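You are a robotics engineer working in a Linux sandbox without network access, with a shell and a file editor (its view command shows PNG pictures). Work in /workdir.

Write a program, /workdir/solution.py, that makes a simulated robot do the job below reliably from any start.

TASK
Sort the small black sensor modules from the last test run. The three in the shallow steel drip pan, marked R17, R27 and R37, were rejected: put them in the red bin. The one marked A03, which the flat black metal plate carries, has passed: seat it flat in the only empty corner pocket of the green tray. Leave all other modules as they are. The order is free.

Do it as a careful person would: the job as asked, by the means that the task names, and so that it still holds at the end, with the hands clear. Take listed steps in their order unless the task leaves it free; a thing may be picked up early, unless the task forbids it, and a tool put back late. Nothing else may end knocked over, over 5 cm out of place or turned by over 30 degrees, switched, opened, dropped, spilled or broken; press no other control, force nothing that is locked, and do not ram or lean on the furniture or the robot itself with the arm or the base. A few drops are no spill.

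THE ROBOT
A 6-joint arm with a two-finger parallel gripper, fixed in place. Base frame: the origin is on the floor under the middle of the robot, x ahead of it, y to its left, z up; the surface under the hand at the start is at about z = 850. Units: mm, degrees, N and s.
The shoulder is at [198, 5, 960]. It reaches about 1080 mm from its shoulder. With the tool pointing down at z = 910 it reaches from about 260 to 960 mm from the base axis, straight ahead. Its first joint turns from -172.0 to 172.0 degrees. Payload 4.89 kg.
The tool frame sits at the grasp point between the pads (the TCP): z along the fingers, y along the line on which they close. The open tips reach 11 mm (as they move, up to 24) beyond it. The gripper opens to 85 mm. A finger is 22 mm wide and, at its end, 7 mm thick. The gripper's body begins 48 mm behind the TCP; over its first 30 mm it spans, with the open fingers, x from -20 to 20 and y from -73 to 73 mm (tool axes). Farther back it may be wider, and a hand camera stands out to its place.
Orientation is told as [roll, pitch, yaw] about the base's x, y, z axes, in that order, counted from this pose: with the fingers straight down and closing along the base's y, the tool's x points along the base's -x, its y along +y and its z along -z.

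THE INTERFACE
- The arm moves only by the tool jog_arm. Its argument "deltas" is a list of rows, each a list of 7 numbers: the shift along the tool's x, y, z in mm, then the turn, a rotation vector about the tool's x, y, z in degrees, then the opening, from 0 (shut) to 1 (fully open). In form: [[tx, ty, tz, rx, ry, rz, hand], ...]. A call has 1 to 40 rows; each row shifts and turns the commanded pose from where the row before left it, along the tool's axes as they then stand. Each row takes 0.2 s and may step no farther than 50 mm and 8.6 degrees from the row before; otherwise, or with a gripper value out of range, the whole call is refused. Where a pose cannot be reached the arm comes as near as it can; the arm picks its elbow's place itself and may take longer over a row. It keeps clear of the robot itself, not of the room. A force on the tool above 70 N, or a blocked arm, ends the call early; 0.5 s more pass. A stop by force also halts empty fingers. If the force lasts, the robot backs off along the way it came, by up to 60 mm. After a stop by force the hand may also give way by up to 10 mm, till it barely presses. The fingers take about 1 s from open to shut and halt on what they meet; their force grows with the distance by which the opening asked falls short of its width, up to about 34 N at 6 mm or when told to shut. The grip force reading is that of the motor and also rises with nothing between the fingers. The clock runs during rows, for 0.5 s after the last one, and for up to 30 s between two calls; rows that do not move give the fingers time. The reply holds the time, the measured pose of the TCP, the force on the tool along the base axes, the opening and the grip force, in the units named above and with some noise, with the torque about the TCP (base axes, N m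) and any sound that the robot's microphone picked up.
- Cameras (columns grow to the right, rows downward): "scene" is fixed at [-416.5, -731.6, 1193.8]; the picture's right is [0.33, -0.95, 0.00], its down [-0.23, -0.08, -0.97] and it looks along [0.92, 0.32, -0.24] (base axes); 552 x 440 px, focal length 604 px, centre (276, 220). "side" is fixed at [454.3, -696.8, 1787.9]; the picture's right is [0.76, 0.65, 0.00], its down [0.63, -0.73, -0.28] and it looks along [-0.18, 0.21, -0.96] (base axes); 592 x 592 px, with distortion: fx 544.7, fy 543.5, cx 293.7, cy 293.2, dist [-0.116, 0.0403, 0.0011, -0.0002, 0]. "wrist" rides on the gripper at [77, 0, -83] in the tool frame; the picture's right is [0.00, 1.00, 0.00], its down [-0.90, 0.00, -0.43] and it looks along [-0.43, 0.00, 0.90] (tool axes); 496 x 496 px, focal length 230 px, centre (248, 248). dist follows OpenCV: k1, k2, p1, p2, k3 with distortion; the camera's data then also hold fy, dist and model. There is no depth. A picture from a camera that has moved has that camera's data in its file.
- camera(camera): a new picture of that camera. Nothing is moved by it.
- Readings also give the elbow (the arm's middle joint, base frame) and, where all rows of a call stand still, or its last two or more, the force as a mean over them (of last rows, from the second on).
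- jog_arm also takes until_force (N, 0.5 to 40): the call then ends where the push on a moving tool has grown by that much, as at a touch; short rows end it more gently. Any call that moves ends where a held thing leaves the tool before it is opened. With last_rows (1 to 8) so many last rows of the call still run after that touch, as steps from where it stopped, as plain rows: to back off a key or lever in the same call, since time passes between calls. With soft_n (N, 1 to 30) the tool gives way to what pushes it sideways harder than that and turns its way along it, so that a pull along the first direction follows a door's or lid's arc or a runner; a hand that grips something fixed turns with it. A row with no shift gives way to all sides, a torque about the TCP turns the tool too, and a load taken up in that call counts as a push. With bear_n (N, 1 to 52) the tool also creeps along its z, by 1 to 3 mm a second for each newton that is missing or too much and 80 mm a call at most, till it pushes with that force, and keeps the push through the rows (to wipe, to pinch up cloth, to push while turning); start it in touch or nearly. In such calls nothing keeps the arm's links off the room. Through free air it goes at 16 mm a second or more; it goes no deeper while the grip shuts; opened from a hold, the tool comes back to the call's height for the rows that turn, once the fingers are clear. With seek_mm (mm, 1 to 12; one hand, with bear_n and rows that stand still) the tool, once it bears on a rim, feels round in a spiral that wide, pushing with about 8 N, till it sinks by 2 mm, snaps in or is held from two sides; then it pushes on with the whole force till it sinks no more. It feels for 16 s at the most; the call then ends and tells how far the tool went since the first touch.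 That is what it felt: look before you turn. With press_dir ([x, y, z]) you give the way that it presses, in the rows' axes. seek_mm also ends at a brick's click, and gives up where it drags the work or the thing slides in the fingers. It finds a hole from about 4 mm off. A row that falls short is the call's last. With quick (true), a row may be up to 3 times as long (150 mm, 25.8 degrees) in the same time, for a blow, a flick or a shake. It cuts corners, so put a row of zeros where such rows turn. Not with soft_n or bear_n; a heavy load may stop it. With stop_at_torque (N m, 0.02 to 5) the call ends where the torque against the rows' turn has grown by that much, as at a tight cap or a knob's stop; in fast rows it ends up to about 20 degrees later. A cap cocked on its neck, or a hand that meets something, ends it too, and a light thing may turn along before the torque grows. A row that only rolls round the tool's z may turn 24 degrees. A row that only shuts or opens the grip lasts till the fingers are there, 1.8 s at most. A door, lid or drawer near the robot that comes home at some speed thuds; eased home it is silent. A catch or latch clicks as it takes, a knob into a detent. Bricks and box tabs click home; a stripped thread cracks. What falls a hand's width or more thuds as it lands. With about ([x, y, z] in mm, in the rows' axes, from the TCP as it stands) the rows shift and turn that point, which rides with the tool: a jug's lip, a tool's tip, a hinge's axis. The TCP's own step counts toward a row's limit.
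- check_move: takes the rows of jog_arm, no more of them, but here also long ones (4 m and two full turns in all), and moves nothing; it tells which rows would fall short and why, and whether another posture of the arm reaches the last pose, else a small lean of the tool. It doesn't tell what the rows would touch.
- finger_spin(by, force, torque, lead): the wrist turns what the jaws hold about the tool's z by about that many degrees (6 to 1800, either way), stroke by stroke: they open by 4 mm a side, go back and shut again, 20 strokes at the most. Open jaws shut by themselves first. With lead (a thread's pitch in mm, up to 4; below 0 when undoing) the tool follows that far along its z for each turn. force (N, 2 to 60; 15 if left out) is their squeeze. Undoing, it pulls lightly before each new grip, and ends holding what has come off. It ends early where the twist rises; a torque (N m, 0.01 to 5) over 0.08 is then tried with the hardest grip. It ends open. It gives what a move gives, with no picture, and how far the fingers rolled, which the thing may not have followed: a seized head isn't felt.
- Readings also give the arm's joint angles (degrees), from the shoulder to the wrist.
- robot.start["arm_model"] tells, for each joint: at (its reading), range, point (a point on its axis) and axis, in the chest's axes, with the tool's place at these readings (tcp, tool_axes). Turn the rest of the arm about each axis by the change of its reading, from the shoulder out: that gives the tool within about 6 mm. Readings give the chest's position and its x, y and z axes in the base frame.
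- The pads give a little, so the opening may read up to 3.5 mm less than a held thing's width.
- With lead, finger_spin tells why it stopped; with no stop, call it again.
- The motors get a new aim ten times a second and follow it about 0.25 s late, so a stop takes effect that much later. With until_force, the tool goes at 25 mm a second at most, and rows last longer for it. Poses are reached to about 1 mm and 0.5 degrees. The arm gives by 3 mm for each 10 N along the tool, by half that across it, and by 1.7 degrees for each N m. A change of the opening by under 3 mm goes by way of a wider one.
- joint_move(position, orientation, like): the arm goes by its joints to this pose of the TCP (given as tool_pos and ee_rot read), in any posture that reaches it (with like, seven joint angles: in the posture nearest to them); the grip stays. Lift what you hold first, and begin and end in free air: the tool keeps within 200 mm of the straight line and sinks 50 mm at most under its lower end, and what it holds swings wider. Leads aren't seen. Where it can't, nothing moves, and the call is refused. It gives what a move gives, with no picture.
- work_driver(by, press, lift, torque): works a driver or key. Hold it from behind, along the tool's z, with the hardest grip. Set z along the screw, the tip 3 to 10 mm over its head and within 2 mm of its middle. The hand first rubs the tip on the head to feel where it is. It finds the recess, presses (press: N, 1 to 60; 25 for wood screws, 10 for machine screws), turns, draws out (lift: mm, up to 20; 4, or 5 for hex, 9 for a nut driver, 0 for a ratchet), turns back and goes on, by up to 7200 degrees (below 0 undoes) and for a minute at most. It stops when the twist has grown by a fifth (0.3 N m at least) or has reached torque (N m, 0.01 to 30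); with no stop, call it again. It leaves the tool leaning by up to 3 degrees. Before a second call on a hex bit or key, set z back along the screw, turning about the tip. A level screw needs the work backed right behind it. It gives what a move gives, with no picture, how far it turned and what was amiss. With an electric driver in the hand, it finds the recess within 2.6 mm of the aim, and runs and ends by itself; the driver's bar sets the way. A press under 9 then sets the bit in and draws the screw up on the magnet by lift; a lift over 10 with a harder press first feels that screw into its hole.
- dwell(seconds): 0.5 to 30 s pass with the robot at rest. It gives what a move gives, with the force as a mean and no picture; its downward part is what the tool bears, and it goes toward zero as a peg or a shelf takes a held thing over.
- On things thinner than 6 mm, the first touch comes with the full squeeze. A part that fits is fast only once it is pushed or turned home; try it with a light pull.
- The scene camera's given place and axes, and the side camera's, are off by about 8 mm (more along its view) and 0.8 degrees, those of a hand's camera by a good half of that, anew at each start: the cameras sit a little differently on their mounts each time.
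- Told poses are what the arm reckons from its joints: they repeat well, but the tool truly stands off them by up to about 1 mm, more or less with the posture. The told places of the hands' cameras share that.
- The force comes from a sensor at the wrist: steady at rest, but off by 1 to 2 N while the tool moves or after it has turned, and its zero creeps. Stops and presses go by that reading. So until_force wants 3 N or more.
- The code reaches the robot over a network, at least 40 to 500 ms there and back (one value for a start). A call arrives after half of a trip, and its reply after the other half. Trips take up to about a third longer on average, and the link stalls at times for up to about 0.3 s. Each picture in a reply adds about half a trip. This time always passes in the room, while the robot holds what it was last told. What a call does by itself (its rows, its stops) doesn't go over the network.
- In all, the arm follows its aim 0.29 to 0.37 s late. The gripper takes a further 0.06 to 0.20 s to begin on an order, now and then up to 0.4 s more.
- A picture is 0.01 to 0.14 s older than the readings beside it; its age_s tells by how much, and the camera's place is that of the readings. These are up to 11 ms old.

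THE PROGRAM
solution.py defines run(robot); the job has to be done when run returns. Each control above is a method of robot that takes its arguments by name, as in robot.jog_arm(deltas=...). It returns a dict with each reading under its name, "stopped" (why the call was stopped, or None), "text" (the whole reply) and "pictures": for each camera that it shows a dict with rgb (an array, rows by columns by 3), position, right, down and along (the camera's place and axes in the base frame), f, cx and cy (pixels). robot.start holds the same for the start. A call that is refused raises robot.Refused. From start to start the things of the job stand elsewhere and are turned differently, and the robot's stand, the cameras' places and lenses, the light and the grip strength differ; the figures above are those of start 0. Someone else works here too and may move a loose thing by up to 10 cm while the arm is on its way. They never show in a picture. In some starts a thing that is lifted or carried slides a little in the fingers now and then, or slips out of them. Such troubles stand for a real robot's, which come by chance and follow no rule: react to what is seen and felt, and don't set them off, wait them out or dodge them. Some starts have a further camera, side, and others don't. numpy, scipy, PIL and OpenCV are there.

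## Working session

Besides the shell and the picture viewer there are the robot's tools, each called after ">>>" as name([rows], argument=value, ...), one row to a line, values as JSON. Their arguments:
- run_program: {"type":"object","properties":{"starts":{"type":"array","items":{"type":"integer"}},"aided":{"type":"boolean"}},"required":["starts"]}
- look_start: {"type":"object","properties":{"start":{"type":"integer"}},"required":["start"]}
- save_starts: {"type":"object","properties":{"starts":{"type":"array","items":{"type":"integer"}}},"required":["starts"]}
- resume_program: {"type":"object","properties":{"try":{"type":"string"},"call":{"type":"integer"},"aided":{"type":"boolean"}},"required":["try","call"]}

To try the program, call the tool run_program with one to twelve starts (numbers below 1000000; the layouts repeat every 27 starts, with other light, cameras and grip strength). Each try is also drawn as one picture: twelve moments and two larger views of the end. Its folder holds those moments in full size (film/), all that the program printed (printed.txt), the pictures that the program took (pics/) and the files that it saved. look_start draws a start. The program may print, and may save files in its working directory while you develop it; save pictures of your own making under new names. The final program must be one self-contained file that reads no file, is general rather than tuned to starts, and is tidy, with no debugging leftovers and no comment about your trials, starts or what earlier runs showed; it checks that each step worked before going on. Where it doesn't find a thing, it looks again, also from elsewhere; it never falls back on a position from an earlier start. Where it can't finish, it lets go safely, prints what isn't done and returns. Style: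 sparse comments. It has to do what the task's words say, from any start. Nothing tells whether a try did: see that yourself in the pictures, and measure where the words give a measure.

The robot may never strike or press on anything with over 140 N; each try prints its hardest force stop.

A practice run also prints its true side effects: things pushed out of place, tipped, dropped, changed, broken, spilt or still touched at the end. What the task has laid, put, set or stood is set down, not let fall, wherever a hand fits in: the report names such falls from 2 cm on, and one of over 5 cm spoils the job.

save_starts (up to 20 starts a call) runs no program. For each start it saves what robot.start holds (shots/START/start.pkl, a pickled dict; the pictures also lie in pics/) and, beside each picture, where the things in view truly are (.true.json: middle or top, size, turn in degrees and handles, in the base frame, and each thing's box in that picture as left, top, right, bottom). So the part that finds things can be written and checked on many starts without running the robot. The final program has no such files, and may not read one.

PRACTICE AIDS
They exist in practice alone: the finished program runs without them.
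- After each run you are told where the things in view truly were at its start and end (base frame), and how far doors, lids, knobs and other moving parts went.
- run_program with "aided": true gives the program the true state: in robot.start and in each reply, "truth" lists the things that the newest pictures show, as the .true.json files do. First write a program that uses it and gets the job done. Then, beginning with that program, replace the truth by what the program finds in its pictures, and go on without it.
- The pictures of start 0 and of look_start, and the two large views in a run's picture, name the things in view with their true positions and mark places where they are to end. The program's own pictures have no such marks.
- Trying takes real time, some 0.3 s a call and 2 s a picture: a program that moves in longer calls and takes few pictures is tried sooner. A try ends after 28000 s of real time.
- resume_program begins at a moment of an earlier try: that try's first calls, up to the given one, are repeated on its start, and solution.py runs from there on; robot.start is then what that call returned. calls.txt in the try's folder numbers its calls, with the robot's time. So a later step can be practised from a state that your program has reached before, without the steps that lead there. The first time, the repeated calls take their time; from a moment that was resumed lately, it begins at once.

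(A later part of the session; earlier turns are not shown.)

```bash
cd /workdir/dev; cat part4.py
```

```text
# ---------------------------------------------------------------- the job

class Grip:
    """How a module sits in the hand, and the hand's pose where it was taken."""

    def __init__(self, hand, module, size, width):
        self.taken_at, self.width = hand, width
        self.foot = hand.local(module.at)
        self.turn = module.yaw - hand.yaw
        self.corners = hand.local(module.place(slab(size, (0, size[2]))))


class Job:
    def __init__(self, robot):
        self.arm = Arm(robot)
        self.pan = self.plate = self.tray = self.bin = None
        self.pocket, self.full_pockets = None, []
        self.first_shots, self.clutter = [], None
        self.grip = None
        self.neighbours = []
        self.failed_grasps = []
        self.route, self.lost_along = [], []
        self.contents, self.binned = [], 0
        self.seated = False

    # Getting to know the bench

    def survey(self):
        arm = self.arm
        given = [Shot(picture) for picture in arm.robot.start["pictures"].values()]
        around = level_grid(arm.shoulder, 1150, 8.0, 15)
        green, red = find_colour(given, "green", around), find_colour(given, "red", around)
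        green = arm.hand.at if green is None else green
        way = arm.outward(green if red is None else 0.75 * green + 0.25 * red)
        distance = np.clip(apart(green, arm.shoulder) - 130, 450, 730)
        for swing in (0, -18, 18, -36, 36):
            centre = arm.shoulder + (min(distance, 550) if swing else distance) * heading(way + swing)
            shots = self.look_around(centre)
            calibrated = arm.calibrate_camera()
            self.first_shots += shots
            self.pan = self.pan or find_pan(shots[-1:], centre, 420) or find_pan(shots, centre, 420)
            self.plate = self.plate or find_plate(shots[-1:], centre, 420)
            self.tray = self.tray or find_tray(shots[-1:], centre, 420)
            seen = find_colour(self.first_shots, "red", around)
            red = red if seen is None else seen
            dbg("survey", calibrated, arm.error, "pan", self.pan, "plate", self.plate, "tray", self.tray, red)  #D
            if calibrated and self.pan and self.plate and self.tray and red is not None:
                break
        else:
            raise Trouble("the pan, the plate, the tray and the bin could not all be located")
        self.choose_pocket()
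        self.first_shots.append(self.visit_bin(red))
        self.clutter = clutter_gauge(self.first_shots, self.pan.at, 650)

    def look_around(self, centre):
        """Pictures from several sides; the last is the overview."""
        shots = []
        for turn, height, ahead, tilt in ((75, 220, 60, -10), (0, 140, 0, 15), (-75, 220, 60, -10), (0, SURVEY_Z, 0, 0)):
            yaw = self.arm.outward(centre) + turn
            pose = Pose(centre + ahead * heading(yaw), yaw, pointing(yaw, tilt))
            self.arm.travel(pose.at_height(height), FULL_OPENING)
            shots.append(self.arm.look())
        return shots

    def view(self, place, height, ahead=0.0, turn=0.0, wary=False):
        arm = self.arm
        yaw = arm.outward(place) + turn
        pose = Pose(place + ahead * heading(yaw), yaw).at_height(height)
        arm.travel(arm.within_reach(pose), None if arm.holding else VIEW_OPENING, wary)
        return arm.look()

    def track_tray(self, shot):
        tray = fit_tray(shot, self.tray)
        if tray is None:
            guess = find_tray([shot], self.tray.at, 260)
            tray = guess and fit_tray(shot, guess)
        dbg("tray", tray)  #D
        if tray:
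            self.tray = Pose(tray.at, nearest_turn(tray.yaw, self.tray.yaw, 180))
        return tray is not None

    def visit_tray(self, turn=0):
        for height in (TRAVEL_Z, 160, 240):
            shot = self.view(self.tray.at, height, 40, turn)
            if self.track_tray(shot):
                return shot
        raise Trouble("the green tray is not to be seen")

    def choose_pocket(self):
        for turn in (0, 40, -40):
            shot = self.visit_tray(turn)
            self.full_pockets = [at for at in POCKETS if not is_empty(shot, self.tray, at)]
            free = [at for at in CORNERS if at not in self.full_pockets]
            dbg("pockets", free, len(self.full_pockets))  #D
            if len(free) == 1:
                self.pocket = free[0]
                self.first_shots.append(shot)
                return

    def track_bin(self, shot):
        found = find_bin(shot, self.bin.at, 260, [self.bin.yaw - 15, self.bin.yaw + 15])
        dbg("bin", found)  #D
        self.bin = found or self.bin
        return found is not None

    def visit_bin(self, near):
        arm = self.arm
        for height, back in ((200, 100), (250, 140), (170, 60)):
            yaw = bearing(near - self.pan.at)
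            arm.travel(Pose(near - back * heading(yaw), yaw, pointing(yaw, 30)).at_height(height))
            shot = arm.look()
            if self.bin and self.track_bin(shot):
                return shot
            found = find_bin(shot, near, 300, range(0, 360, 45))
            dbg("bin", found)  #D
            if found:
                self.bin = found
                return shot
            red = find_colour([shot], "red", level_grid(near, 300, 4.0, BIN[2] / 2))
            near = near if red is None else red
        raise Trouble("the red bin is not to be seen")

    def take_stock(self, shot):
        self.track_bin(shot)
        self.contents, count = bin_contents(shot, self.bin)
        dbg("stock", count, getattr(shot, "areas", []))  #D
        return count

    def inspect_bin(self):
        """Looks straight down into the bin, with the hand on the side of the tray."""
        left = heading(self.arm.outward(self.bin.at) + 90)
        shot = self.view(self.bin.at, SEARCH_Z, 70, np.copysign(90, (self.tray.at - self.bin.at) @ left))
        self.binned = max(self.binned, self.take_stock(shot))
        return shot

    # Finding the modules

    def in_tray(self, pocket):
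        return Pose(self.tray.place([*pocket, FLOOR]), self.tray.yaw)

    def belongs_in_tray(self, module):
        return any(self.in_tray(pocket).holds(module.at, POCKET) for pocket in self.full_pockets)

    def was_there(self, module):
        """Whether the first pictures already show something dark along this line of sight."""
        ray = module.place(BODY_TOP * UP) + np.arange(-8, 36, 3)[:, None] * module.sight
        blots = np.ma.masked_invalid([shot.sample(shot.blots, ray) for shot in self.first_shots])
        return np.ma.median(blots, axis=0).filled(0).max() > 0.42

    def failures(self, module):
        return sum(apart(module.at, old.at) < 15 for old in self.failed_grasps)

    def search_views(self, carrier, size, thorough):
        """Pictures, each with the place and the radius to be searched in it."""
        yield self.view(carrier.at, SEARCH_Z, 30), carrier.at, size[0] / 2 + 15
        places = [0.88 * place + 0.12 * carrier.at for place in self.lost_along]
        for place in places:
            yield self.view(place, SEARCH_Z), place, 120
        if thorough:
            for turn, place in itertools.product((0, 60, -60), [carrier.at] + places):
                yield self.view(place, 140, 0, turn), place, 180
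            yield self.inspect_bin(), self.bin.at, 200

    def examine(self, doubtful):
        """Looks from two more sides at something whose mark does not show."""
        self.failed_grasps.append(doubtful)
        module = agree_on_module([self.view(doubtful.at, TRAVEL_Z, 0, turn, True) for turn in (-40, 40)], doubtful.at)
        dbg("examine", module)  #D
        if module:
            self.failed_grasps.pop()
        return module

    def search(self, marks, thorough):
        """The next module of this kind: in the pan or on the plate, or else wherever it has got to."""
        carrier, size = (self.pan, PAN) if marks == REJECTED else (self.plate, PLATE)

        def wanted(module):
            return (module.mark in (*marks, None) and not inside_bin(self.bin.local(module.at))
                    and self.failures(module) < 4 and (carrier.holds(module.at, size) or not self.was_there(module)))

        for shot, place, radius in self.search_views(carrier, size, thorough):
            if apart(place, self.tray.at) < radius + 60:
                self.track_tray(shot)
            self.neighbours = find_modules(shot, place, radius, self.belongs_in_tray)
            dbg("search", *filter(wanted, self.neighbours), "+%d" % sum(not wanted(m) for m in self.neighbours))  #D
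            for module in sorted(filter(wanted, self.neighbours), key=self.failures):
                module = module if module.mark else self.examine(module)
                if module and wanted(module):
                    return module
        return None

    # Handling a module

    def obstacles(self, module):
        things = [(other, other.size) for other in self.neighbours if apart(other.at, module.at) > 10]
        things += [(self.in_tray(pocket), MODULE) for pocket in self.full_pockets]
        things += [(pose, size) for pose, size in ((self.tray, TRAY), (self.plate, PLATE), (self.bin, BIN))
                   if not pose.holds(module.at, size)]
        for side in (-0.5, 0.5):
            things.append((Pose(self.pan.place([side * PAN[0], 0, 0]), self.pan.yaw), (3, PAN[1], PAN[2])))
            things.append((Pose(self.pan.place([0, side * PAN[1], 0]), self.pan.yaw), (PAN[0], 3, PAN[2])))
        return things

    def lies_level(self, module):
        """Whether the module is clear of the tray's pockets and of the plate's edge."""
        corners = module.place(slab(MODULE, [0]))
        on_plate = sum(self.plate.holds(corner, PLATE) for corner in corners)
        return on_plate in (0, 4) and not any(self.tray.holds(corner, TRAY) for corner in corners)

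    def close_in(self, module, marks):
        """Looks from close above until the module is where the hand expects it."""
        arm = self.arm
        astray = not (self.pan.holds(module.at, PAN) or self.plate.holds(module.at, PLATE))
        grasp, _ = plan_grasp(arm, module, self.obstacles(module), self.failed_grasps)
        self.failed_grasps.append(Pose(module.at, grasp.yaw))
        arm.travel(grasp.at_height(CLOSE_Z), NARROW_OPENING, astray)
        shot = arm.look()
        seen = Module([shot], module, module.lie)
        dbg("close", seen)  #D
        there = seen.credible and seen.mark in (*marks, None) if seen.lie == "upright" else seen.contrast > 0.4
        if not there or apart(seen.at, module.at) > 6:
            raise Trouble("a module is no longer where it was seen")
        self.failed_grasps.pop()
        return seen if seen.lie == "upright" else module

    def pick(self, module, spare=1.3, to_roll=False):
        """Feels for what the module lies on, and grips with the fingertips `spare` above that."""
        arm = self.arm
        grasp, width = plan_grasp(arm, module, self.obstacles(module), self.failed_grasps, to_roll)
        self.failed_grasps.append(Pose(module.at, grasp.yaw))
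        self.route = [module.at]
        arm.travel(grasp.at_height(CLOSE_Z), width + JAW_ROOM)
        arm.lower(grasp.shifted(-8 * UP), creep=12)
        ground = arm.tip_height
        if ground > module.at[2] + 20:
            raise Trouble("something is in the way of the fingers")
        arm.move(arm.hand.shifted(spare * UP))
        opening = arm.set_fingers(0)
        dbg("grip", grasp, "ground", ground, "tips", arm.tip_height, "opening", opening)  #D
        if opening < 5 or abs(opening - width) > (3 if module.lie == "upright" else 9):
            arm.set_fingers(width + JAW_ROOM)
            raise Trouble("the fingers missed the module")
        arm.holding = True
        placed = module.shifted((min(ground, FLOOR + 2) - module.at[2]) * module.sight)
        self.grip = Grip(arm.hand, placed if module.lie == "upright" else module, module.size, opening)
        arm.lift(LOW_TRAVEL_Z, 60)
        self.failed_grasps.pop()

    def carry(self, goal, speed):
        self.arm.move(goal, speed)
        self.route.append(goal.at)

    def release(self):
        arm = self.arm
        if arm.set_fingers(self.grip.width + RELEASE_ROOM) < self.grip.width + 2:
            arm.set_fingers(self.grip.width + JAW_ROOM)
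        arm.lift(TRAVEL_Z, 100)

    def put_in_bin(self):
        arm, grip = self.arm, self.grip
        arm.lift(TRAVEL_Z)
        for attempt in range(5):
            contents = [(Pose(self.bin.place(pose.at), pose.yaw + self.bin.yaw), size) for pose, size in self.contents]
            goal, gap = plan_release(arm, self.bin, grip.corners, grip.width, contents, self.pan.at)
            dbg("release", goal, goal.lean, gap)  #D
            over = goal.at_height(TRAVEL_Z)
            for via in [] if attempt else plan_detour(self.clutter, arm.hand.at, over.at, self.tray.at):
                self.carry(arm.within_reach(Pose(via, (arm.hand.yaw + goal.yaw) / 2).at_height(TRAVEL_Z)), 170)
            self.carry(over, 170)
            spot, yaw = self.bin.local(goal.at), self.bin.yaw
            if not self.track_bin(arm.look()):
                self.visit_bin(self.bin.at)
                self.carry(over, 170)
            if apart(self.bin.place(spot), goal.at) > 5 or abs(self.bin.yaw - yaw) > 5:
                continue
            arm.lower(goal, creep=4)
            if arm.hand.at[2] < goal.at[2] + 12:
                break
            arm.lift(TRAVEL_Z)
            self.visit_bin(self.bin.at)
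        else:
            raise Trouble("the hand does not get down into the bin")
        left_at = arm.hand.place(grip.foot)
        self.release()
        self.check_binned(left_at)

    def check_binned(self, left_at):
        expected = self.binned + 1
        self.arm.set_fingers(NARROW_OPENING)
        if self.take_stock(self.arm.look()) < expected:
            self.inspect_bin()
        if not any(pose.holds(self.bin.local(left_at), np.add(size, 60)) for pose, size in self.contents):
            raise Trouble("the module does not show in the bin")
        self.binned = max(self.binned, expected)

    def over_pocket(self):
        pocket = self.in_tray(self.pocket)
        hand = Pose((0, 0, 0), nearest_turn(pocket.yaw - self.grip.turn, self.arm.outward(pocket.at), 180))
        return hand.shifted(pocket.at - hand.place(self.grip.foot))

    def line_up(self):
        """Brings the module over its pocket; tells whether it still sits in the fingers as it was taken."""
        arm, grip = self.arm, self.grip
        for _ in range(5):
            self.carry(self.over_pocket().at_height(LOW_TRAVEL_Z), 130)
            shot, hand = arm.look(), arm.hand
            if not self.track_tray(shot):
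                self.visit_tray()
            elif apart(self.over_pocket().at, hand.at) < 2:
                held = Module([shot], Pose(hand.place(grip.foot), hand.yaw + grip.turn), "upright")
                slide = (hand.local(held.at) - grip.foot)[0]
                dbg("held", held, held.credible, grip.foot, hand.local(held.at), grip.turn, held.yaw - hand.yaw)  #D
                grip.foot[:2] = grip.foot[0] + slide / 2, 0
                return abs(slide) < 1.8
        raise Trouble("the module could not be lined up with the pocket")

    def put_in_pocket(self):
        arm = self.arm
        arm.lower(self.over_pocket().shifted(-5 * UP), creep=12)
        sank_in = arm.hand.place(self.grip.foot)[2] < TRAY[2] - 1.2
        dbg("seat tips", arm.tip_height, arm.hand.place(self.grip.foot)[2])  #D
        self.release()
        if not self.check_seated(-0.6 if sank_in else CLEAR_GAP):
            raise Trouble("A03 does not lie flat in its pocket")

    def check_seated(self, gap):
        """Looks from two sides: the module must keep this gap to the pocket's rim, and lie no higher than its floor."""
        views = []
        for ahead in (0, 70):
            shot = self.view(self.in_tray(self.pocket).at, CLOSE_Z, ahead)
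            self.track_tray(shot)
            pocket = self.in_tray(self.pocket)
            for module in find_modules(shot, pocket.at, 10)[:1]:
                x, y, _ = pocket.local(module.place(slab(MODULE, [0]))).T
                dbg("seated?", module, pocket.local(module.at), beyond(x, y, POCKET).max())  #D
                if module.lie == "upright" and beyond(x, y, POCKET).max() < -gap:
                    views.append(np.array([module.at - pocket.at, module.sight]))
        if len(views) == 2:
            shift, swing = views[1] - views[0]
            dbg("seat rise", -shift @ swing / (swing @ swing))  #D
            self.seated = -shift @ swing / (swing @ swing) < 1.0
        return self.seated

    def set_aside(self, tilt=0):
        """Sets the module down on bare bench for a new grip. A tilt rolls it onto another face."""
        arm, grip = self.arm, self.grip
        spots = between(self.plate.at, self.pan.at, self.tray.at)
        spot = spots[self.clutter(spots).argmin()]
        yaw = arm.outward(spot)
        hand = Pose((0, 0, 0), yaw, pointing(yaw, -tilt))
        hand = hand.shifted(spot - hand.place(grip.corners.mean(axis=0)))
        self.carry(hand.at_height(LOW_TRAVEL_Z), 130)
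        arm.lower(hand.shifted(-2 * UP), creep=16)
        self.release()
        self.lost_along.insert(0, spot)

    def put_back(self):
        """Frees the hand after a trouble; what it still holds goes back to where it was taken."""
        arm = self.arm
        if arm.holding:
            with suppress(Trouble):
                arm.travel(self.grip.taken_at.at_height(CLOSE_Z), speed=130)
            with suppress(Trouble):
                arm.lower(arm.hand.at_height(15), creep=16)
            self.release()
        arm.lift(TRAVEL_Z)

    # The two halves of the job

    def bin_next_reject(self):
        module = self.search(REJECTED, thorough=self.binned < len(REJECTED))
        if module:
            self.pick(self.close_in(module, REJECTED))
            self.put_in_bin()
        return module is None

    def seat_passed(self):
        module = self.search(PASSED, thorough=True)
        if module is None or apart(module.at, self.in_tray(self.pocket).at) < 2 and self.check_seated(CLEAR_GAP):
            return True
        module = self.close_in(module, PASSED)
        if module.lie != "upright":
            self.pick(module, to_roll=True)
            self.set_aside(tilt=55)
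        elif not self.lies_level(module):
            self.pick(module)
            self.set_aside()
        else:
            self.pick(module, spare=3.5)
            if self.line_up():
                self.put_in_pocket()
            else:
                self.set_aside()
        return self.seated

    def repeat(self, step):
        """Repeats a step until it says that there is no more to do, recovering from troubles."""
        self.lost_along, self.failed_grasps = [], []
        for _ in range(14):
            self.route = []
            try:
                if step():
                    return
            except Trouble as trouble:
                print(f"Trying again: {trouble}.")
                dbg("TROUBLE", trouble)  #D
                with suppress(Trouble):
                    self.recover()

    def recover(self):
        route = self.route + [self.arm.hand.at]
        for start, end in zip(route, route[1:]):
            for place in np.linspace(start, end, 9):
                if all(apart(place, old) > 70 for old in self.lost_along):
                    self.lost_along.insert(0, place)
        self.put_back()
        if self.route and apart(route[-1], self.bin.at) < 200:
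            self.inspect_bin()

    def sort(self):
        self.survey()
        self.repeat(self.bin_next_reject)
        self.arm.calibrate_camera()
        dbg("error", self.arm.error)  #D
        if self.pocket is None:
            raise Trouble("the tray does not show exactly one empty corner pocket")
        self.repeat(self.seat_passed)

    def finish(self):
        with suppress(Trouble):
            self.put_back()
            self.arm.move(self.arm.within_reach(self.arm.hand.at_height(200)))
        if self.binned < len(REJECTED):
            print(f"Not done: only {self.binned} of the rejected modules are known to be in the red bin.")
        if not self.seated:
            print("Not done: A03 is not seated in the green tray.")
        if self.seated and self.binned >= len(REJECTED):
            print("Done: the rejected modules are in the red bin and A03 is seated in the green tray.")


def run(robot):
    job = Job(robot)
    try:
        job.sort()
    except Trouble as trouble:
        print(f"Stopping: {trouble}.")
    finally:
        job.finish()
        dbg_end(job)  #D
```

```bash
cd /workdir/dev; cat part1.py
```

```text
"""Puts the three rejected sensor modules in the red bin and seats A03 in the green tray.

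Lengths are in mm and angles in degrees. x and y are the base's; z counts from the bench top.
"""
import itertools
from contextlib import suppress
from functools import cached_property, lru_cache

import cv2
import numpy as np
from scipy.ndimage import map_coordinates
from scipy.optimize import least_squares, minimize
from scipy.spatial.transform import Rotation
from scipy.special import ndtr

REJECTED = ("R17", "R27", "R37")
PASSED = ("A03",)

BENCH_Z = 850.0
FULL_OPENING = 85.0
UP = np.array([0.0, 0.0, 1.0])

MODULE = (26.0, 15.0, 9.0)
PLATE = (92.0, 62.0, 3.0)
PAN = (136.0, 108.0, 8.0)
TRAY = (126.0, 152.0, 7.0)
POCKET = (30.6, 20.0)
POCKETS = [(x, y) for x in (-39.6, 0.0, 39.6) for y in (-54.0, -18.0, 18.0, 54.0)]
CLEAR_GAP = 1.3  # between a pocket's rim and a module that cannot be resting on it
CORNERS = [POCKETS[i] for i in (0, 3, 8, 11)]
FLOOR = 3.0  # about that of the pan, the plate, the pockets and the bin alike
BIN = (185.0, 88.0, 50.0)
BIN_INSIDE = ((-87.0, 76.0), (-38.0, 38.0))

# Heights of the TCP, and how much wider than a module the fingers open.
SURVEY_Z = 290.0
SEARCH_Z = 110.0
TRAVEL_Z = 96.0
CLOSE_Z = 60.0
LOW_TRAVEL_Z = 46.0
JAW_ROOM = 11.0
RELEASE_ROOM = 7.0
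VIEW_OPENING = 60.0
NARROW_OPENING = 45.0


# ---------------------------------------------------------------- geometry

class Pose:
    """A place, a turn about the vertical, and then a lean (a level rotation vector)."""

    def __init__(self, at, yaw=0.0, lean=(0.0, 0.0)):
        self.at = np.array(at, float)
        self.yaw = float(yaw)
        self.lean = np.array(lean, float)
        self.axes = np.array([heading(yaw), heading(yaw + 90), UP]).T
        if self.lean.any():
            self.axes = Rotation.from_rotvec([*self.lean, 0], degrees=True).as_matrix() @ self.axes

    def place(self, points):
        return np.asarray(points, float) @ self.axes.T + self.at

    def local(self, points):
        return (np.asarray(points, float) - self.at) @ self.axes

    def at_height(self, z):
        return Pose([*self.at[:2], z], self.yaw, self.lean)

    def shifted(self, by):
        return Pose(self.at + by, self.yaw, self.lean)

    def toward(self, other, share):
        return Pose(self.at + share * (other.at - self.at), self.yaw + share * (other.yaw - self.yaw),
                    self.lean + share * (other.lean - self.lean))

    def holds(self, point, size):
        return beyond(*self.local(point)[:2], size) < 0


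def heading(angle):
    return np.array([np.cos(np.radians(angle)), np.sin(np.radians(angle)), 0.0])


def bearing(vector):
    return np.degrees(np.arctan2(vector[1], vector[0]))


def pointing(way, angle):
    """The lean that swings the fingers by this angle toward this bearing."""
    return angle * heading(way - 90)[:2]


def nearest_turn(angle, to, period=360):
    return to + (angle - to + period / 2) % period - period / 2


def apart(a, b):
    return float(np.hypot(a[0] - b[0], a[1] - b[1]))


def box(xs, ys, zs):
    return np.array(list(itertools.product(xs, ys, zs)), float)


def slab(size, zs, centre=(0.0, 0.0)):
    half = np.array([-0.5, 0.5])
    return box(centre[0] + size[0] * half, centre[1] + size[1] * half, zs)


def beyond(x, y, size):
    """How far a point lies outside a centred rectangle; negative inside."""
    return np.maximum(np.abs(x) - size[0] / 2, np.abs(y) - size[1] / 2)


def level_grid(centre, radius, cell, z):
    steps = np.arange(-round(radius / cell), round(radius / cell) + 1) * cell
    x, y = np.meshgrid(centre[0] + steps, centre[1] + steps)
    return np.dstack([x, y, np.full_like(x, z)])


def tip_depth(opening):
    """How far the fingertips stand out beyond the TCP."""
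    return np.sqrt(57.15 ** 2 - (opening / 2 - 4.9) ** 2) - 32.6


def hand_parts(opening):
    """The gripper as convex parts in the hand's frame: y closes, z is up, the camera is at -x."""
    y, z = opening / 2, -tip_depth(opening)
    swing = np.arcsin((y - 4.9) / 57.15)
    crank = np.array([30.6, 84.0]) + 31.7 * np.array([np.sin(swing + 0.97), -np.cos(swing + 0.97)])
    profiles = [
        (11.0, [(y, z), (y + 7, z), (y + 9, z + 36), (y, z + 38)]),
        (13.5, [(y + 1, z + 38), (y + 11, z + 33), (y + 31, z + 47), (y + 31, z + 56), (y + 3, z + 50)]),
        (19.5, [(y + 2, z + 42), (y + 13, z + 40), (20, 80), (6, 76)]),
        (13.5, [(y + 20, z + 52), (y + 32, z + 49), crank + (8, 0), crank + (-6, 6)]),
    ]
    fingers = [np.array([(x, side * a, b) for a, b in profile for x in (-half, half)])
               for side in (-1, 1) for half, profile in profiles]
    return fingers + [np.vstack([slab((40, 50), [48]), slab((70, 40), [70]), slab((50, 84), [78])])]


def lowest_point(hand, opening):
    return hand.place(np.vstack(hand_parts(opening)))[:, 2].min()


def solid_points(solids):
    """Points spread over the edges and diagonals of convex solids."""
    pairs = np.array([pair for corners in solids for pair in itertools.combinations(corners, 2)])
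    return np.linspace(pairs[:, 0], pairs[:, 1], 9).reshape(-1, 3)


@lru_cache
def hand_points(opening):
    camera = box((-102, -64), (-16, 16), (73, 112))
    return solid_points(hand_parts(opening) + [camera])


def clearance(points, shifts, obstacles):
    """For each level shift of the points, their least distance from the (pose, size) boxes."""
    least = np.full(len(shifts), 100.0)
    for pose, size in obstacles:
        low = points[points[:, 2] < pose.at[2] + size[2] + 1.5]
        if len(low):
            local = pose.local(low + shifts[:, None])
            least = np.minimum(least, beyond(local[..., 0], local[..., 1], size).min(axis=1))
    return least


# ---------------------------------------------------------------- pictures

class Shot:
    """A picture with its camera. `error` is the camera's shift and turn and the bench's rise."""

    def __init__(self, picture, error=np.zeros(7), hand=None, opening=0.0):
        self.rgb = np.asarray(picture["rgb"], np.float32)
        self.told_at = np.array(picture["position"], float) - BENCH_Z * UP
        self.told_axes = np.array([picture["right"], picture["down"], picture["along"]], float).T
        self.focal = picture["f"]
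        self.centre = np.array([picture["cx"], picture["cy"]]) - 0.5
        self.hand, self.opening = hand, opening
        self.correct(error)

    def correct(self, error):
        self.at = self.told_at + self.told_axes @ error[:3] - error[6] * UP
        self.axes = self.told_axes @ Rotation.from_rotvec(error[3:6], degrees=True).as_matrix()
        parts = hand_parts(self.opening) if self.hand else []
        self.hidden = cv2.dilate(self.cover(self.hand.place(part) for part in parts), np.ones((7, 7)))

    def project(self, points):
        seen = (points - self.at) @ self.axes
        return seen[..., :2] / np.maximum(seen[..., 2:], 1.0) * self.focal + self.centre

    def outline(self, corners):
        return cv2.convexHull(self.project(corners).astype(np.float32))[:, 0]

    def cover(self, solids):
        mask = np.zeros(self.rgb.shape[:2], np.uint8)
        for corners in solids:
            cv2.fillConvexPoly(mask, np.round(self.outline(corners) * 8).astype(np.int32), 1, shift=3)
        return mask

    def pixels(self, image, where):
        """Values at these pixels; NaN off the picture and behind the hand."""
        index = [where[..., 1], where[..., 0]]
        values = map_coordinates(image, index, order=1, cval=np.nan)
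        return np.where(map_coordinates(self.hidden, index, order=0), np.nan, values)

    def sample(self, image, points):
        return self.pixels(image, self.project(points))

    def edge_score(self, image, corners, scale, gap):
        """From -1 to 1: how far the image is higher just inside a convex solid's outline than outside."""
        start = self.outline(corners)
        edge = np.roll(start, -1, axis=0) - start
        length = np.linalg.norm(edge, axis=1) + 1e-6
        inward = edge[:, ::-1] * (-gap, gap) / length[:, None]
        along = start + edge * np.arange(0.1, 0.95, 0.1)[:, None, None]
        inner, outer = self.pixels(image, np.array([along + inward, along - inward]))
        return float(np.nansum(np.tanh((inner - outer) / scale) * length) / length.sum() / len(along))

    @cached_property
    def grey(self):
        return self.rgb.mean(axis=2)

    @cached_property
    def light(self):
        return np.log(cv2.GaussianBlur(self.grey, (0, 0), 0.6) + 15)

    @cached_property
    def colours(self):
        return cv2.split(cv2.GaussianBlur(self.rgb, (0, 0), 0.8) + 8)

    @cached_property
    def green(self):
        r, g, b = self.colours
        return np.clip((np.minimum(g - r, 2 * (g - b)) / g - 0.08) / 0.16, 0, 1)

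    @cached_property
    def red(self):
        r, g, b = self.colours
        return np.clip(((r - g - np.abs(g - b) / 2) / r - 0.3) / 0.15, 0, 1)

    @cached_property
    def black(self):
        """Darkness, in which a module's gold contacts count as dark too."""
        r, g, b = self.colours
        gold = np.clip(((g - b) / r - 0.25) / 0.1, 0, 1) * (r > g)
        return -np.log(np.maximum(r, g) * (1 - gold) + 0.5 * b * gold + 7)

    @cached_property
    def blots(self):
        """How much darker small things are than the ground around them."""
        return cv2.morphologyEx(self.black, cv2.MORPH_TOPHAT, np.ones((31, 31)))

    @cached_property
    def edges(self):
        slope = np.hypot(*np.gradient(self.light))
        return np.clip((slope - 0.025) / 0.05, 0, 1)

    @cached_property
    def spots(self):
        """Rays, in the camera's axes, to small dark spots on plain ground."""
        grey = cv2.GaussianBlur(self.grey, (0, 0), 0.6)
        ground = cv2.medianBlur(np.clip(grey, 0, 255).astype(np.uint8), 21)
        mask = (grey < 0.78 * ground) & (ground > 40) & (self.hidden == 0)
        _, _, stats, middles = cv2.connectedComponentsWithStats(mask.astype(np.uint8))
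        rays = []
        for (_, _, w, h, area), middle in zip(stats[1:], middles[1:]):
            radius = max(w, h) / 2 + 2
            reach = int(radius + 4)
            u, v = np.round(middle).astype(int)
            roundish = area >= max(2, w * h / 2) and max(w, h) <= min(16, 2 * min(w, h) + 1)
            if not roundish or min(u, v, grey.shape[1] - 1 - u, grey.shape[0] - 1 - v) < reach:
                continue
            rows, cols = np.mgrid[v - reach:v + reach + 1, u - reach:u + reach + 1]
            distance = np.hypot(cols - middle[0], rows - middle[1])
            ring = (distance > radius) & (distance < radius + 3)
            plane = np.dstack([np.ones_like(distance), cols - u, rows - v])
            patch = grey[rows, cols]
            level = plane @ np.linalg.lstsq(plane[ring], patch[ring], rcond=None)[0]
            depth = 1 - patch / np.maximum(level, 1)
            weight = np.clip(depth - 0.2 * depth.max(), 0, None) * (distance <= radius)
            if depth[ring].std() < 0.05 and weight.any():
                pixel = np.array([(weight * cols).sum(), (weight * rows).sum()]) / weight.sum()
                rays.append([*((pixel - self.centre) / self.focal), 1.0])
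        return rays


def calibrate(shots):
    """The wrist camera's error that makes the bench's holes coincide in all views, or None."""
    sights = [(i, shot.told_at, shot.told_axes, ray) for i, shot in enumerate(shots) for ray in shot.spots
              if (shot.told_axes @ ray)[2] < -0.6 * np.linalg.norm(ray)]
    if len(sights) < 15:
        return None
    view, origins, axes, rays = map(np.array, zip(*sights))

    def landings(error):
        start = origins + axes @ error[:3]
        way = np.einsum("nij,nj->ni", axes, Rotation.from_rotvec(error[3:6], degrees=True).apply(rays))
        return (start + way * ((error[6] - start[:, 2]) / way[:, 2])[:, None])[:, :2]

    def misfit(error, first, second, weight, gate):
        points = landings(error)
        miss = points[first] - points[second]
        miss /= np.sqrt(1 + (miss ** 2).sum(axis=1, keepdims=True) / (gate / 3) ** 2)
        return np.r_[(miss * weight[:, None]).ravel(), error / [5, 5, 6, 0.5, 0.5, 0.5, 2]]

    error = np.zeros(7)
    height = origins[:, 2]
    blur = (((landings(error) - origins[:, :2]) ** 2).sum(axis=1) / height + height) / shots[0].focal
    same_view = view[:, None] == view
    for gate in (30, 14, 6, 2.5):
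        points = landings(error)
        distance = np.linalg.norm(points[:, None] - points, axis=2)
        lone = ((distance < 1.5 * gate) & same_view).sum(axis=1) == 1
        paired = (distance < gate) & ~same_view & lone & lone[:, None]
        first, second = np.nonzero(np.triu(paired))
        noise = 0.15 * np.sqrt(blur[first] ** 2 + blur[second] ** 2 + 1)
        weight = np.sqrt(2 / (paired.sum(axis=1)[first] + 1)) / noise
        fit = least_squares(misfit, error, args=(first, second, weight, gate))
        error = fit.x
    doubt = np.sqrt(np.diag(np.linalg.inv(fit.jac.T @ fit.jac)))
    return error if len(first) >= 15 and doubt[:3].max() < 1.5 else None


# ---------------------------------------------------------------- finding things

BIN_SOLID = np.vstack([box((-93, 57), (-44, 44), (46, 50)), box((-91, 77), (-42, 42), [0]),
                       box([92], (-42, 42), [25])])


def plan_view(shots, feature, grid):
    """A feature seen from straight above, as a mean over the shots; NaN where none sees it."""
    layers = np.array([shot.sample(getattr(shot, feature), grid) for shot in shots])
    count = np.isfinite(layers).sum(axis=0)
    return np.where(count, np.nansum(layers, axis=0) / np.maximum(count, 1), np.nan).astype(np.float32)


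def match(plan, grid, pattern, radius, yaws, noise, least, spacing):
    """Poses, best first, at which pattern(x, y) correlates with a plan view. NaN is 'don't care'."""
    cell = grid[0, 1, 0] - grid[0, 0, 0]
    window = level_grid((0, 0), radius, cell, 0)
    seen = np.isfinite(plan)
    if not seen.any():
        return []
    plan = np.where(seen, plan - np.median(plan[seen]), 0).astype(np.float32)
    scores = []
    for yaw in yaws:
        x, y, _ = np.moveaxis(Pose((0, 0, 0), yaw).local(window), 2, 0)
        wanted = pattern(x, y)
        weight = np.isfinite(wanted) / np.isfinite(wanted).sum()
        kernel = np.nan_to_num((wanted - np.nanmean(wanted)) / np.nanstd(wanted)) * weight
        weight, kernel = weight.astype(np.float32), kernel.astype(np.float32)
        spread = cv2.filter2D(plan ** 2, -1, weight) - cv2.filter2D(plan, -1, weight) ** 2
        scores.append(cv2.filter2D(plan, -1, kernel) / np.sqrt(np.maximum(spread, 0) + noise ** 2))
    in_view = cv2.blur(seen.astype(np.float32), window.shape[:2], borderType=cv2.BORDER_CONSTANT)
    best, turn = np.max(scores, axis=0) * (in_view > 0.6), np.argmax(scores, axis=0)
    found = []
    while len(found) < 40 and best.max() > least:
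        peak = np.unravel_index(best.argmax(), best.shape)
        found.append(Pose(grid[peak], yaws[turn[peak]]))
        best[np.linalg.norm(grid - grid[peak], axis=2) < spacing] = 0
    return found


def refine(score, pose, step, turn):
    """The best level pose near the given one, and its score."""
    def moved(change):
        return Pose(pose.at + [change[0] * step, change[1] * step, 0], pose.yaw + change[2] * turn)

    options = {"initial_simplex": np.vstack([np.zeros(3), np.eye(3)]) - 0.25, "xatol": 0.03, "fatol": 1.0}
    fit = minimize(lambda change: -score(moved(change)), np.zeros(3), method="Nelder-Mead", options=options)
    return moved(fit.x), -fit.fun


def patch_pattern(size, border):
    def pattern(x, y):
        out = beyond(x, y, size)
        return np.where(out < border, np.clip(0.5 - out / 1.5, 0, 1), np.nan)
    return pattern


def rim_pattern(x, y):
    off = np.abs(beyond(x, y, PAN) + 2)
    return np.where(off < 14, np.exp(-(off / 4) ** 2), np.nan)


def find_colour(shots, feature, grid):
    """The middle of the largest patch of a colour, or None."""
    cell = grid[0, 1, 0] - grid[0, 0, 0]
    patches = []
    for shot in shots:
        mask = (plan_view([shot], feature, grid) > 0.7).astype(np.uint8)
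        count, labels = cv2.connectedComponents(cv2.morphologyEx(mask, cv2.MORPH_OPEN, np.ones((2, 2))))
        patches += [grid[labels == i] for i in range(1, count)]
    largest = max(patches, key=len, default=[])
    return largest.mean(axis=0) if len(largest) * cell ** 2 > 4000 else None


def find_plate(shots, near, radius):
    grid = level_grid(near, radius, 2.5, PLATE[2])
    light = plan_view(shots, "light", grid)
    dark = cv2.morphologyEx(np.nan_to_num(light), cv2.MORPH_CLOSE, np.ones((32, 32))) - light
    found = match(np.clip(dark / 0.5, 0, 1), grid, patch_pattern(PLATE, 14), 76, range(0, 180, 6), 0.15, 0.7, 80)
    return found[0].at_height(0) if found else None


def find_pan(shots, near, radius):
    grid = level_grid(near, radius, 2.0, PAN[2] - 2)
    edges = cv2.GaussianBlur(plan_view(shots, "edges", grid), (5, 5), 1.0)
    for pose in match(edges, grid, rim_pattern, 104, range(0, 180, 3), 0.1, 0.5, 80):
        floor = pose.place(level_grid((0, 0), 45, 5, 0))
        if np.nanmean(plan_view(shots, "green", floor)) < 0.2:
            return pose.at_height(0)
    return None


def find_tray(shots, near, radius):
    grid = level_grid(near, radius, 3.0, TRAY[2])
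    found = match(plan_view(shots, "green", grid), grid, patch_pattern(TRAY, 18), 125,
                  range(0, 180, 4), 0.1, 0.6, 80)
    return found[0].at_height(0) if found else None


def fit_tray(shot, guess):
    """The tray's exact pose from a close picture, or None if it isn't at the guess."""
    rims = [slab(POCKET, [TRAY[2]], at) for at in POCKETS]
    rims = [rim for rim in rims if np.isfinite(shot.sample(shot.black, guess.place(rim))).all()]
    if len(rims) < 3:
        return None

    def score(pose, gap):
        pockets = np.mean([shot.edge_score(shot.black, pose.place(rim), 0.3, gap) for rim in rims])
        return pockets + 0.5 * shot.edge_score(shot.green, pose.place(slab(TRAY, [0, TRAY[2]])), 1.0, gap)

    tray, _ = refine(lambda pose: score(pose, 3.5), guess, 3, 2)
    tray, quality = refine(lambda pose: score(pose, 1.0), tray, 1, 0.7)
    grid = level_grid((0, 0), 120, 3, TRAY[2])
    green = shot.sample(shot.green, tray.place(grid))
    outside = beyond(grid[..., 0], grid[..., 1], TRAY) > 4
    return tray if quality > 0.45 and np.nansum(green[outside]) < 0.08 * np.nansum(green) else None


def is_empty(shot, tray, pocket):
    floor = level_grid(pocket, 7, 1, TRAY[2])
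    return np.nan_to_num(shot.sample(shot.green, tray.place(floor))).mean() > 0.75


def find_bin(shot, near, radius, yaws):
    """The bin's pose, with x toward its low end, or None if too little of it shows."""
    middle = find_colour([shot], "red", level_grid(near, radius, 4.0, BIN[2] / 2))
    if middle is None:
        return None
    red = cv2.morphologyEx(shot.red, cv2.MORPH_CLOSE, np.ones((5, 5)))
    votes = (2 * red - 1) * (shot.hidden == 0)
    all_red = votes[votes > 0].sum()

    def overlap(pose):
        mask = shot.cover([pose.place(BIN_SOLID)])
        return cv2.mean(votes, mask)[0] * cv2.countNonZero(mask) / all_red

    fits = [refine(overlap, Pose([*middle[:2], 0], yaw), 25, 25) for yaw in yaws]
    pose, quality = refine(overlap, max(fits, key=lambda fit: fit[1])[0], 5, 3)
    whole = cv2.contourArea(shot.outline(pose.place(BIN_SOLID)))
    return pose if quality > 0.7 and all_red > 0.4 * whole else None


def inside_bin(points):
    (x0, x1), (y0, y1) = BIN_INSIDE
    return (x0 < points[..., 0]) & (points[..., 0] < x1) & (y0 < points[..., 1]) & (points[..., 1] < y1)


def bin_contents(shot, bin_pose):
    """What shows on the bin's floor, as (pose, size) boxes in its frame, and how many modules that is."""
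    grid = level_grid((0, 0), BIN[0] / 2, 1.0, FLOOR + 5)
    red, blots = (plan_view([shot], feature, bin_pose.place(grid)) for feature in ("red", "blots"))
    mask = ((red < 0.6) & (blots > 0.5) & inside_bin(grid)).astype(np.uint8)
    mask = cv2.morphologyEx(mask, cv2.MORPH_CLOSE, np.ones((4, 4)))
    boxes, count = [], 0
    for contour in cv2.findContours(mask, cv2.RETR_EXTERNAL, cv2.CHAIN_APPROX_NONE)[0]:
        if cv2.contourArea(cv2.convexHull(contour)) > 72:
            middle, size, yaw = cv2.minAreaRect(contour)
            boxes.append((Pose([*(grid[0, 0, :2] + middle), FLOOR], yaw), (*np.add(size, 2), MODULE[2])))
            count += max(1, round(cv2.contourArea(contour) / 290))
            shot.areas = getattr(shot, "areas", []) + [int(cv2.contourArea(contour))]  #D
    return boxes, count
```

```bash
cd /workdir/dev; cat part2.py; cat debug.py inject.py inject2.py brief.sh; ls /workdir; ls /workdir/runs 2>/dev/null | tail -20
```

```text
# ---------------------------------------------------------------- finding modules

# A module's x runs along it, from its mark to its metal can; z counts from what it lies on.
BODY_TOP = 7.2
MARK_X = -8.9
MARK_GRID = box(MARK_X + np.linspace(-3.6, 3.6, 19), np.linspace(-6.4, 6.4, 33), [BODY_TOP])
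CAN = slab((9.6, 11.5), (BODY_TOP + 0.8, MODULE[2]), (6.3, 0))
SIZES = {"upright": MODULE, "back": MODULE, "side": (26.0, 9.0, 15.0), "end": (15.0, 9.0, 26.0)}
BODIES = {"upright": slab((25.6, 14.2), (0, BODY_TOP)), "back": slab((25.6, 14.2), (1.8, 9.0)),
          "side": slab((25.6, 7.6), (0, 15.0)), "end": slab((14.2, 7.6), (0, 25.6))}
# Each sign is one stroke through points of a 10 by 10 grid, written as pairs of digits.
STROKES = {"A": "00 49 59 90 82 12", "R": "00 09 79 98 95 74 04 54 90", "0": "30 02 07 39 69 97 92 60 30",
           "1": "17 59 50 00 90", "2": "07 29 79 97 85 12 00 90", "3": "07 29 79 97 75 45 74 92 70 20 02",
           "7": "09 99 54 30"}


@lru_cache
def mark_print(text, blur):
    """How a mark looks on MARK_GRID."""
    ink = np.zeros((160, 280), np.uint8)
    for sign, (left, width) in zip(text, ((-5.0, 3.05), (-0.8, 2.25), (2.65, 2.25))):
        stroke = np.array([(int(a), int(b)) for a, b in STROKES[sign].split()]) / 9
        stroke = (stroke * (width, -3.6) + (left, 1.8)) * 20 + (140, 80)
        cv2.polylines(ink, [np.round(stroke).astype(np.int32)], False, 1, 18)
    ink = cv2.GaussianBlur(ink.astype(float), (0, 0), 20 * blur)
    return map_coordinates(ink, [80 - 20 * (MARK_GRID[:, 0] - MARK_X), 140 - 20 * MARK_GRID[:, 1]], order=1)


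@lru_cache
def mark_common(blur):
    """An orthonormal basis of what all marks share: a bright bar on even ground."""
    x, y = MARK_GRID[:, 0] - MARK_X, MARK_GRID[:, 1]
    bars = [ndtr((2.25 - np.abs(x)) / soft) * ndtr((5.4 - np.abs(y)) / soft) for soft in (blur, blur + 0.5)]
    return np.linalg.qr(np.array([np.ones_like(x), *bars, bars[0] * y]).T)[0]


def correlation(seen, wanted, noise):
    seen, wanted = seen - seen.mean(), wanted - wanted.mean()
    return float(seen @ wanted / np.sqrt((seen @ seen + len(seen) * noise ** 2) * (wanted @ wanted)))


def read_mark(shot, pose):
    """How well the likeliest mark fits, in its fine detail and as a whole, and that mark."""
    seen = map_coordinates(shot.grey, shot.project(pose.place(MARK_GRID)).T[::-1], order=1)
    blur = round(0.8 * np.linalg.norm(pose.at - shot.at) / shot.focal, 1)
    common = mark_common(blur)
    detail = seen - common @ (seen @ common)
    prints = {mark: mark_print(mark, blur) for mark in REJECTED + PASSED}
    return max((correlation(detail, ink - common @ (ink @ common), 1), correlation(seen, ink, 4), mark)
               for mark, ink in prints.items())


class Module(Pose):
    """A module fitted to pictures: upright, or on its back, side or end."""

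    def __init__(self, shots, guess, lie):
        shot = shots[0]

        def outline(pose, scale, gap):
            return np.mean([each.edge_score(each.black, pose.place(BODIES[lie]), scale, gap) for each in shots])

        def score(pose, gap):
            if lie != "upright":
                return outline(pose, 0.5, gap)
            detail, whole, _ = read_mark(shot, pose)
            can = shot.edge_score(shot.light, pose.place(CAN), 0.5, gap)
            return 4 * whole + can + outline(pose, 0.5, gap) + detail * (gap < 2)

        pose, _ = refine(lambda pose: score(pose, 2.0), guess, 1.5, 8)
        pose, self.fit = refine(lambda pose: score(pose, 1.0), pose, 0.6, 3)
        super().__init__(pose.at, pose.yaw)
        self.lie, self.size, self.mark = lie, SIZES[lie], None
        self.sight = (shot.at - self.place(BODY_TOP * UP)) / (shot.at[2] - self.at[2] - BODY_TOP)
        self.contrast = outline(self, 0.3, 2.0)
        if lie == "upright":
            detail, whole, mark = read_mark(shot, self)
            shape = self.contrast + shot.edge_score(shot.light, self.place(CAN), 0.3, 1.0)
            self.mark = mark if detail > 0.65 else None
            self.credible = whole > 0.75 and (self.mark is not None or shape > 0.85)
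        else:
            face = self.place(box((-0.3, 0, 0.3), (-0.2, 0, 0.2), [1]) * self.size)
            coloured = np.nan_to_num(shot.sample(shot.green, face) + shot.sample(shot.red, face)).mean()
            self.credible = self.contrast > 0.6 and coloured < 0.5


def top_pattern(x, y):
    lens = np.hypot(x + 1, y) < 3.4
    body = (beyond(x + 5.3, y, (14, 12.5)) <= 0) & ~lens
    return np.where(body, np.clip(0.5 - beyond(x - MARK_X, y, (4.6, 10.6)) / 1.5, 0, 1), np.nan)


def distinct(modules):
    """The credible modules, clearest first, without those that overlap a clearer one."""
    kept = []
    for module in sorted(modules, key=lambda fit: -fit.fit):
        points = module.place([(0, 0, 0), (-module.size[0] / 3, 0, 0), (module.size[0] / 3, 0, 0)])
        if module.credible and not any(other.holds(at, np.add(other.size, 3)) for other in kept for at in points):
            kept.append(module)
    return kept


def find_modules(shot, near, radius, ignore=lambda pose: False):
    """The modules around a place, clearest first, each placed as if it lay at the height FLOOR."""
    def guesses(feature, cell, pattern, reach, yaws):
        grid = level_grid(near, radius + 15, cell, FLOOR + BODY_TOP)
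        plan = cv2.GaussianBlur(plan_view([shot], feature, grid), (3, 3), 0.6)
        return [pose.at_height(FLOOR) for pose in match(plan, grid, pattern, reach, yaws, 0.1, 0.66, reach / 2)
                if apart(pose.at, near) < radius and not ignore(pose)]

    found = distinct(Module([shot], pose, "upright") for yaws in (range(0, 180, 12), range(180, 360, 12))
                     for pose in guesses("light", 0.9, top_pattern, 14, yaws))
    for lie in ("back", "side"):
        for pose in guesses("black", 1.3, patch_pattern(np.add(SIZES[lie], 1), 4), 22, range(0, 180, 12)):
            if any(other.mark and other.holds(pose.at, MODULE) for other in found):
                continue
            fits = [Module([shot], pose, lie)]
            if fits[0].contrast > 0.45:
                fits += [Module([shot], Pose(fits[0].at, fits[0].yaw + turn), other) for other, turn in
                         (("upright", 0), ("upright", 180), ("side", 0), ("end", 0), ("end", 60), ("end", 120))]
            found = distinct(found + fits)
    return [module for module in found if not ignore(module)]


def agree_on_module(shots, near):
    """The module that pictures from different sides all show at a place, or None."""
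    seen = [module for shot in shots for module in find_modules(shot, near, 18)]
    upright = distinct(module for module in seen if module.lie == "upright")
    if upright or not seen:
        return upright[0] if upright else None
    fits = [Module(shots, Pose(module.at, module.yaw + turn), lie)
            for module in seen for lie in ("back", "side", "end") for turn in (0, 60, 120)]
    best = max(fits, key=lambda fit: fit.fit)
    best = max((Module(shots, best.at_height(z), best.lie) for z in (0, FLOOR, 7, 12)), key=lambda fit: fit.fit)
    return best if best.credible else None


import pickle, time
_log = open("log.txt", "w") if __name__ != "sol" else None
_pics = []
def _fmt(x):
    if isinstance(x, Module): return "<%s %s %.1f,%.1f y%.0f q%.2f>" % (x.lie, x.mark, *x.at[:2], x.yaw, x.contrast) + ("" if x.at[2] == 3 else "z%.0f" % x.at[2])
    if isinstance(x, Pose): return "(%.1f,%.1f,%.1f y%.1f)" % (*x.at, x.yaw)
    if isinstance(x, np.ndarray): return str(np.round(x, 2).tolist())
    if isinstance(x, float): return "%.2f" % x
    return str(x)
def dbg(*a):
    print(*map(_fmt, a), file=_log, flush=True)
def dbg_move(arm, goal, options):
    r = arm.reading
    dbg("   t%.1f" % r["clock"], "goal", goal, "at", arm.hand, "F", r["force"], "op", r["opening"], (r["stopped"] or "")[-60:], r.get("sound") or "")
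def dbg_look(arm, picture):
    dbg("  pic", len(_pics))
    h = arm.hand
    _pics.append((dict(picture), arm.error, (h.at, h.yaw, h.lean), arm.reading["opening"], arm.reading.get("truth")))
def dbg_end(job):
    pickle.dump(_pics, open("pics.pkl", "wb"))
    print("clock", job.arm.reading["clock"], "pics", len(_pics))

_run = run
def run(robot):
    rng = np.random.default_rng(int(abs(np.sum(robot.start["tool_pos"])) * 10) + int(np.asarray(robot.start["pictures"]["wrist"]["rgb"]).sum()) % 1000)
    class Proxy:
        Refused = robot.Refused; start = robot.start; left = None; budget = BUDGET
        def camera(s, **k):
            r = robot.camera(**k); s.truth = r.get("truth"); return r
        def jog_arm(s, deltas, **k):
            held = deltas[0][6] == 0 and job.arm.holding
            kind = "A" if "seat_passed" in [f.function for f in __import__("inspect").stack(0)] else "R"
            if not held: s.left = None
            elif s.left is None: s.left = rng.integers(*SPAN[kind]) if s.budget[kind] > 0 else 10 ** 6
            if held:
                if s.left < len(deltas):
                    s.budget[kind] -= 1
                    deltas = [list(d) for d in deltas][:36]
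                    while len(deltas) < s.left + 4: deltas.append([0] * 7)
                    deltas[s.left][6] = deltas[s.left + 1][6] = (job.grip.width + 4) / 85
                    deltas = deltas[:40]
                    dbg("INJECT"); s.left = 10 ** 6
                else: s.left -= len(deltas)
            return robot.jog_arm(deltas=deltas, **k)
    p = Proxy(); job = Job(p)
    global dbg_look
    def dbg_look(arm, picture):
        h = arm.hand
        T = [t for t in p.truth or [] if "module" in t["name"] and "tray" not in t["name"] and (t["yaw"] != -135 or t["tilt"])]
        dbg("  pic", len(_pics), [(*np.round(np.subtract(t["centre"], [0, 0, 850])).astype(int).tolist(), int(t["yaw"]), int(t["tilt"])) for t in T if not inside_bin(job.bin.local(t["centre"]))])
        _pics.append((dict(picture), arm.error, (h.at, h.yaw, h.lean), arm.reading["opening"], p.truth))
    global print
    _print = print
    def print(*a, **k):
        if k or "slipped" not in a[0]: _print(*a, **k)
    try: job.sort()
    except Trouble as trouble: print(f"Stopping: {trouble}.")
    finally: job.finish(); dbg_end(job)
BUDGET = {"R": 5, "A": 3}
SPAN = {"R": (6, 34), "A": (2, 14)}

_run = run
def run(robot):
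    rng = np.random.default_rng(int(abs(np.sum(robot.start["tool_pos"])) * 10) + int(np.asarray(robot.start["pictures"]["wrist"]["rgb"]).sum()) % 1000)
    class Proxy:
        Refused = robot.Refused; start = robot.start; left = None; budget = BUDGET
        def camera(s, **k):
            r = robot.camera(**k); s.truth = r.get("truth"); return r
        def jog_arm(s, deltas, **k):
            held = deltas[0][6] == 0 and job.arm.holding
            kind = "A" if "seat_passed" in [f.function for f in __import__("inspect").stack(0)] else "R"
            if not held: s.left = None
            elif s.left is None: s.left = rng.integers(*SPAN[kind]) if s.budget[kind] > 0 else 10 ** 6
            if held:
                if s.left < len(deltas):
                    s.budget[kind] -= 1
                    deltas = [list(d) for d in deltas][:36]
                    while len(deltas) < s.left + 4: deltas.append([0] * 7)
                    deltas[s.left][6] = deltas[s.left + 1][6] = (job.grip.width + 4) / 85
                    deltas = deltas[:40]
                    dbg("INJECT"); s.left = 10 ** 6
                else: s.left -= len(deltas)
            return robot.jog_arm(deltas=deltas, **k)
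    p = Proxy(); job = Job(p)
    global dbg_look
    def dbg_look(arm, picture):
        h = arm.hand
        T = [t for t in p.truth or [] if "module" in t["name"] and "tray" not in t["name"] and (t["yaw"] != -135 or t["tilt"])]
        dbg("  pic", len(_pics), [(*np.round(np.subtract(t["centre"], [0, 0, 850])).astype(int).tolist(), int(t["yaw"]), int(t["tilt"])) for t in T if not inside_bin(job.bin.local(t["centre"]))])
        _pics.append((dict(picture), arm.error, (h.at, h.yaw, h.lean), arm.reading["opening"], p.truth))
    global print
    _print = print
    def print(*a, **k):
        if k or "slipped" not in a[0]: _print(*a, **k)
    try: job.sort()
    except Trouble as trouble: print(f"Stopping: {trouble}.")
    finally: job.finish(); dbg_end(job)
BUDGET = {"R": 0, "A": 5}
LOW_TRAVEL_Z = 46.0
SPAN = {"R": (6, 34), "A": (2, 14)}

_carry = Job.carry
def carry(self, goal, speed):
    if self.arm.robot.budget["A"] > 3 and speed == 130 and not goal.lean.any():
        goal = goal.at_height(100); self.arm.robot.left = 100; self.arm.lift(100); self.arm.robot.left = 4
    _carry(self, goal, speed)
Job.carry = carry
Job.bin_next_reject = lambda self: True
SPAN["A"] = (6, 16)
#!/bin/bash
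grep -v '^   t' /workdir/runs/$1/log.txt | grep -v -E '^(bin|tray|binned|release|was there|error) ' | sed -E 's/(-?[0-9]+)\.[0-9],/\1,/g; s/(-?[0-9]+)\.[0-9] y/\1 y/g; s/upright/up/g; s/ None//g; s/TROUBLE (.{14}).*/T:\1/; s/^held <[^>]*>/held/; s/opening/op/' | tr '\n' ';' | sed 's/;  pic/\n/g' | cut -c1-${2:-230}
dev
pics
runs
shots
solution.py
start0
012_start48
012_start49
012_start50
012_start51
013_start11
013_start12
013_start3
013_start5
013_start7
013_start9
014_start1
014_start11
014_start21
014_start22
014_start5
014_start7
015_start0
015_start4
015_start6
015_start8
```

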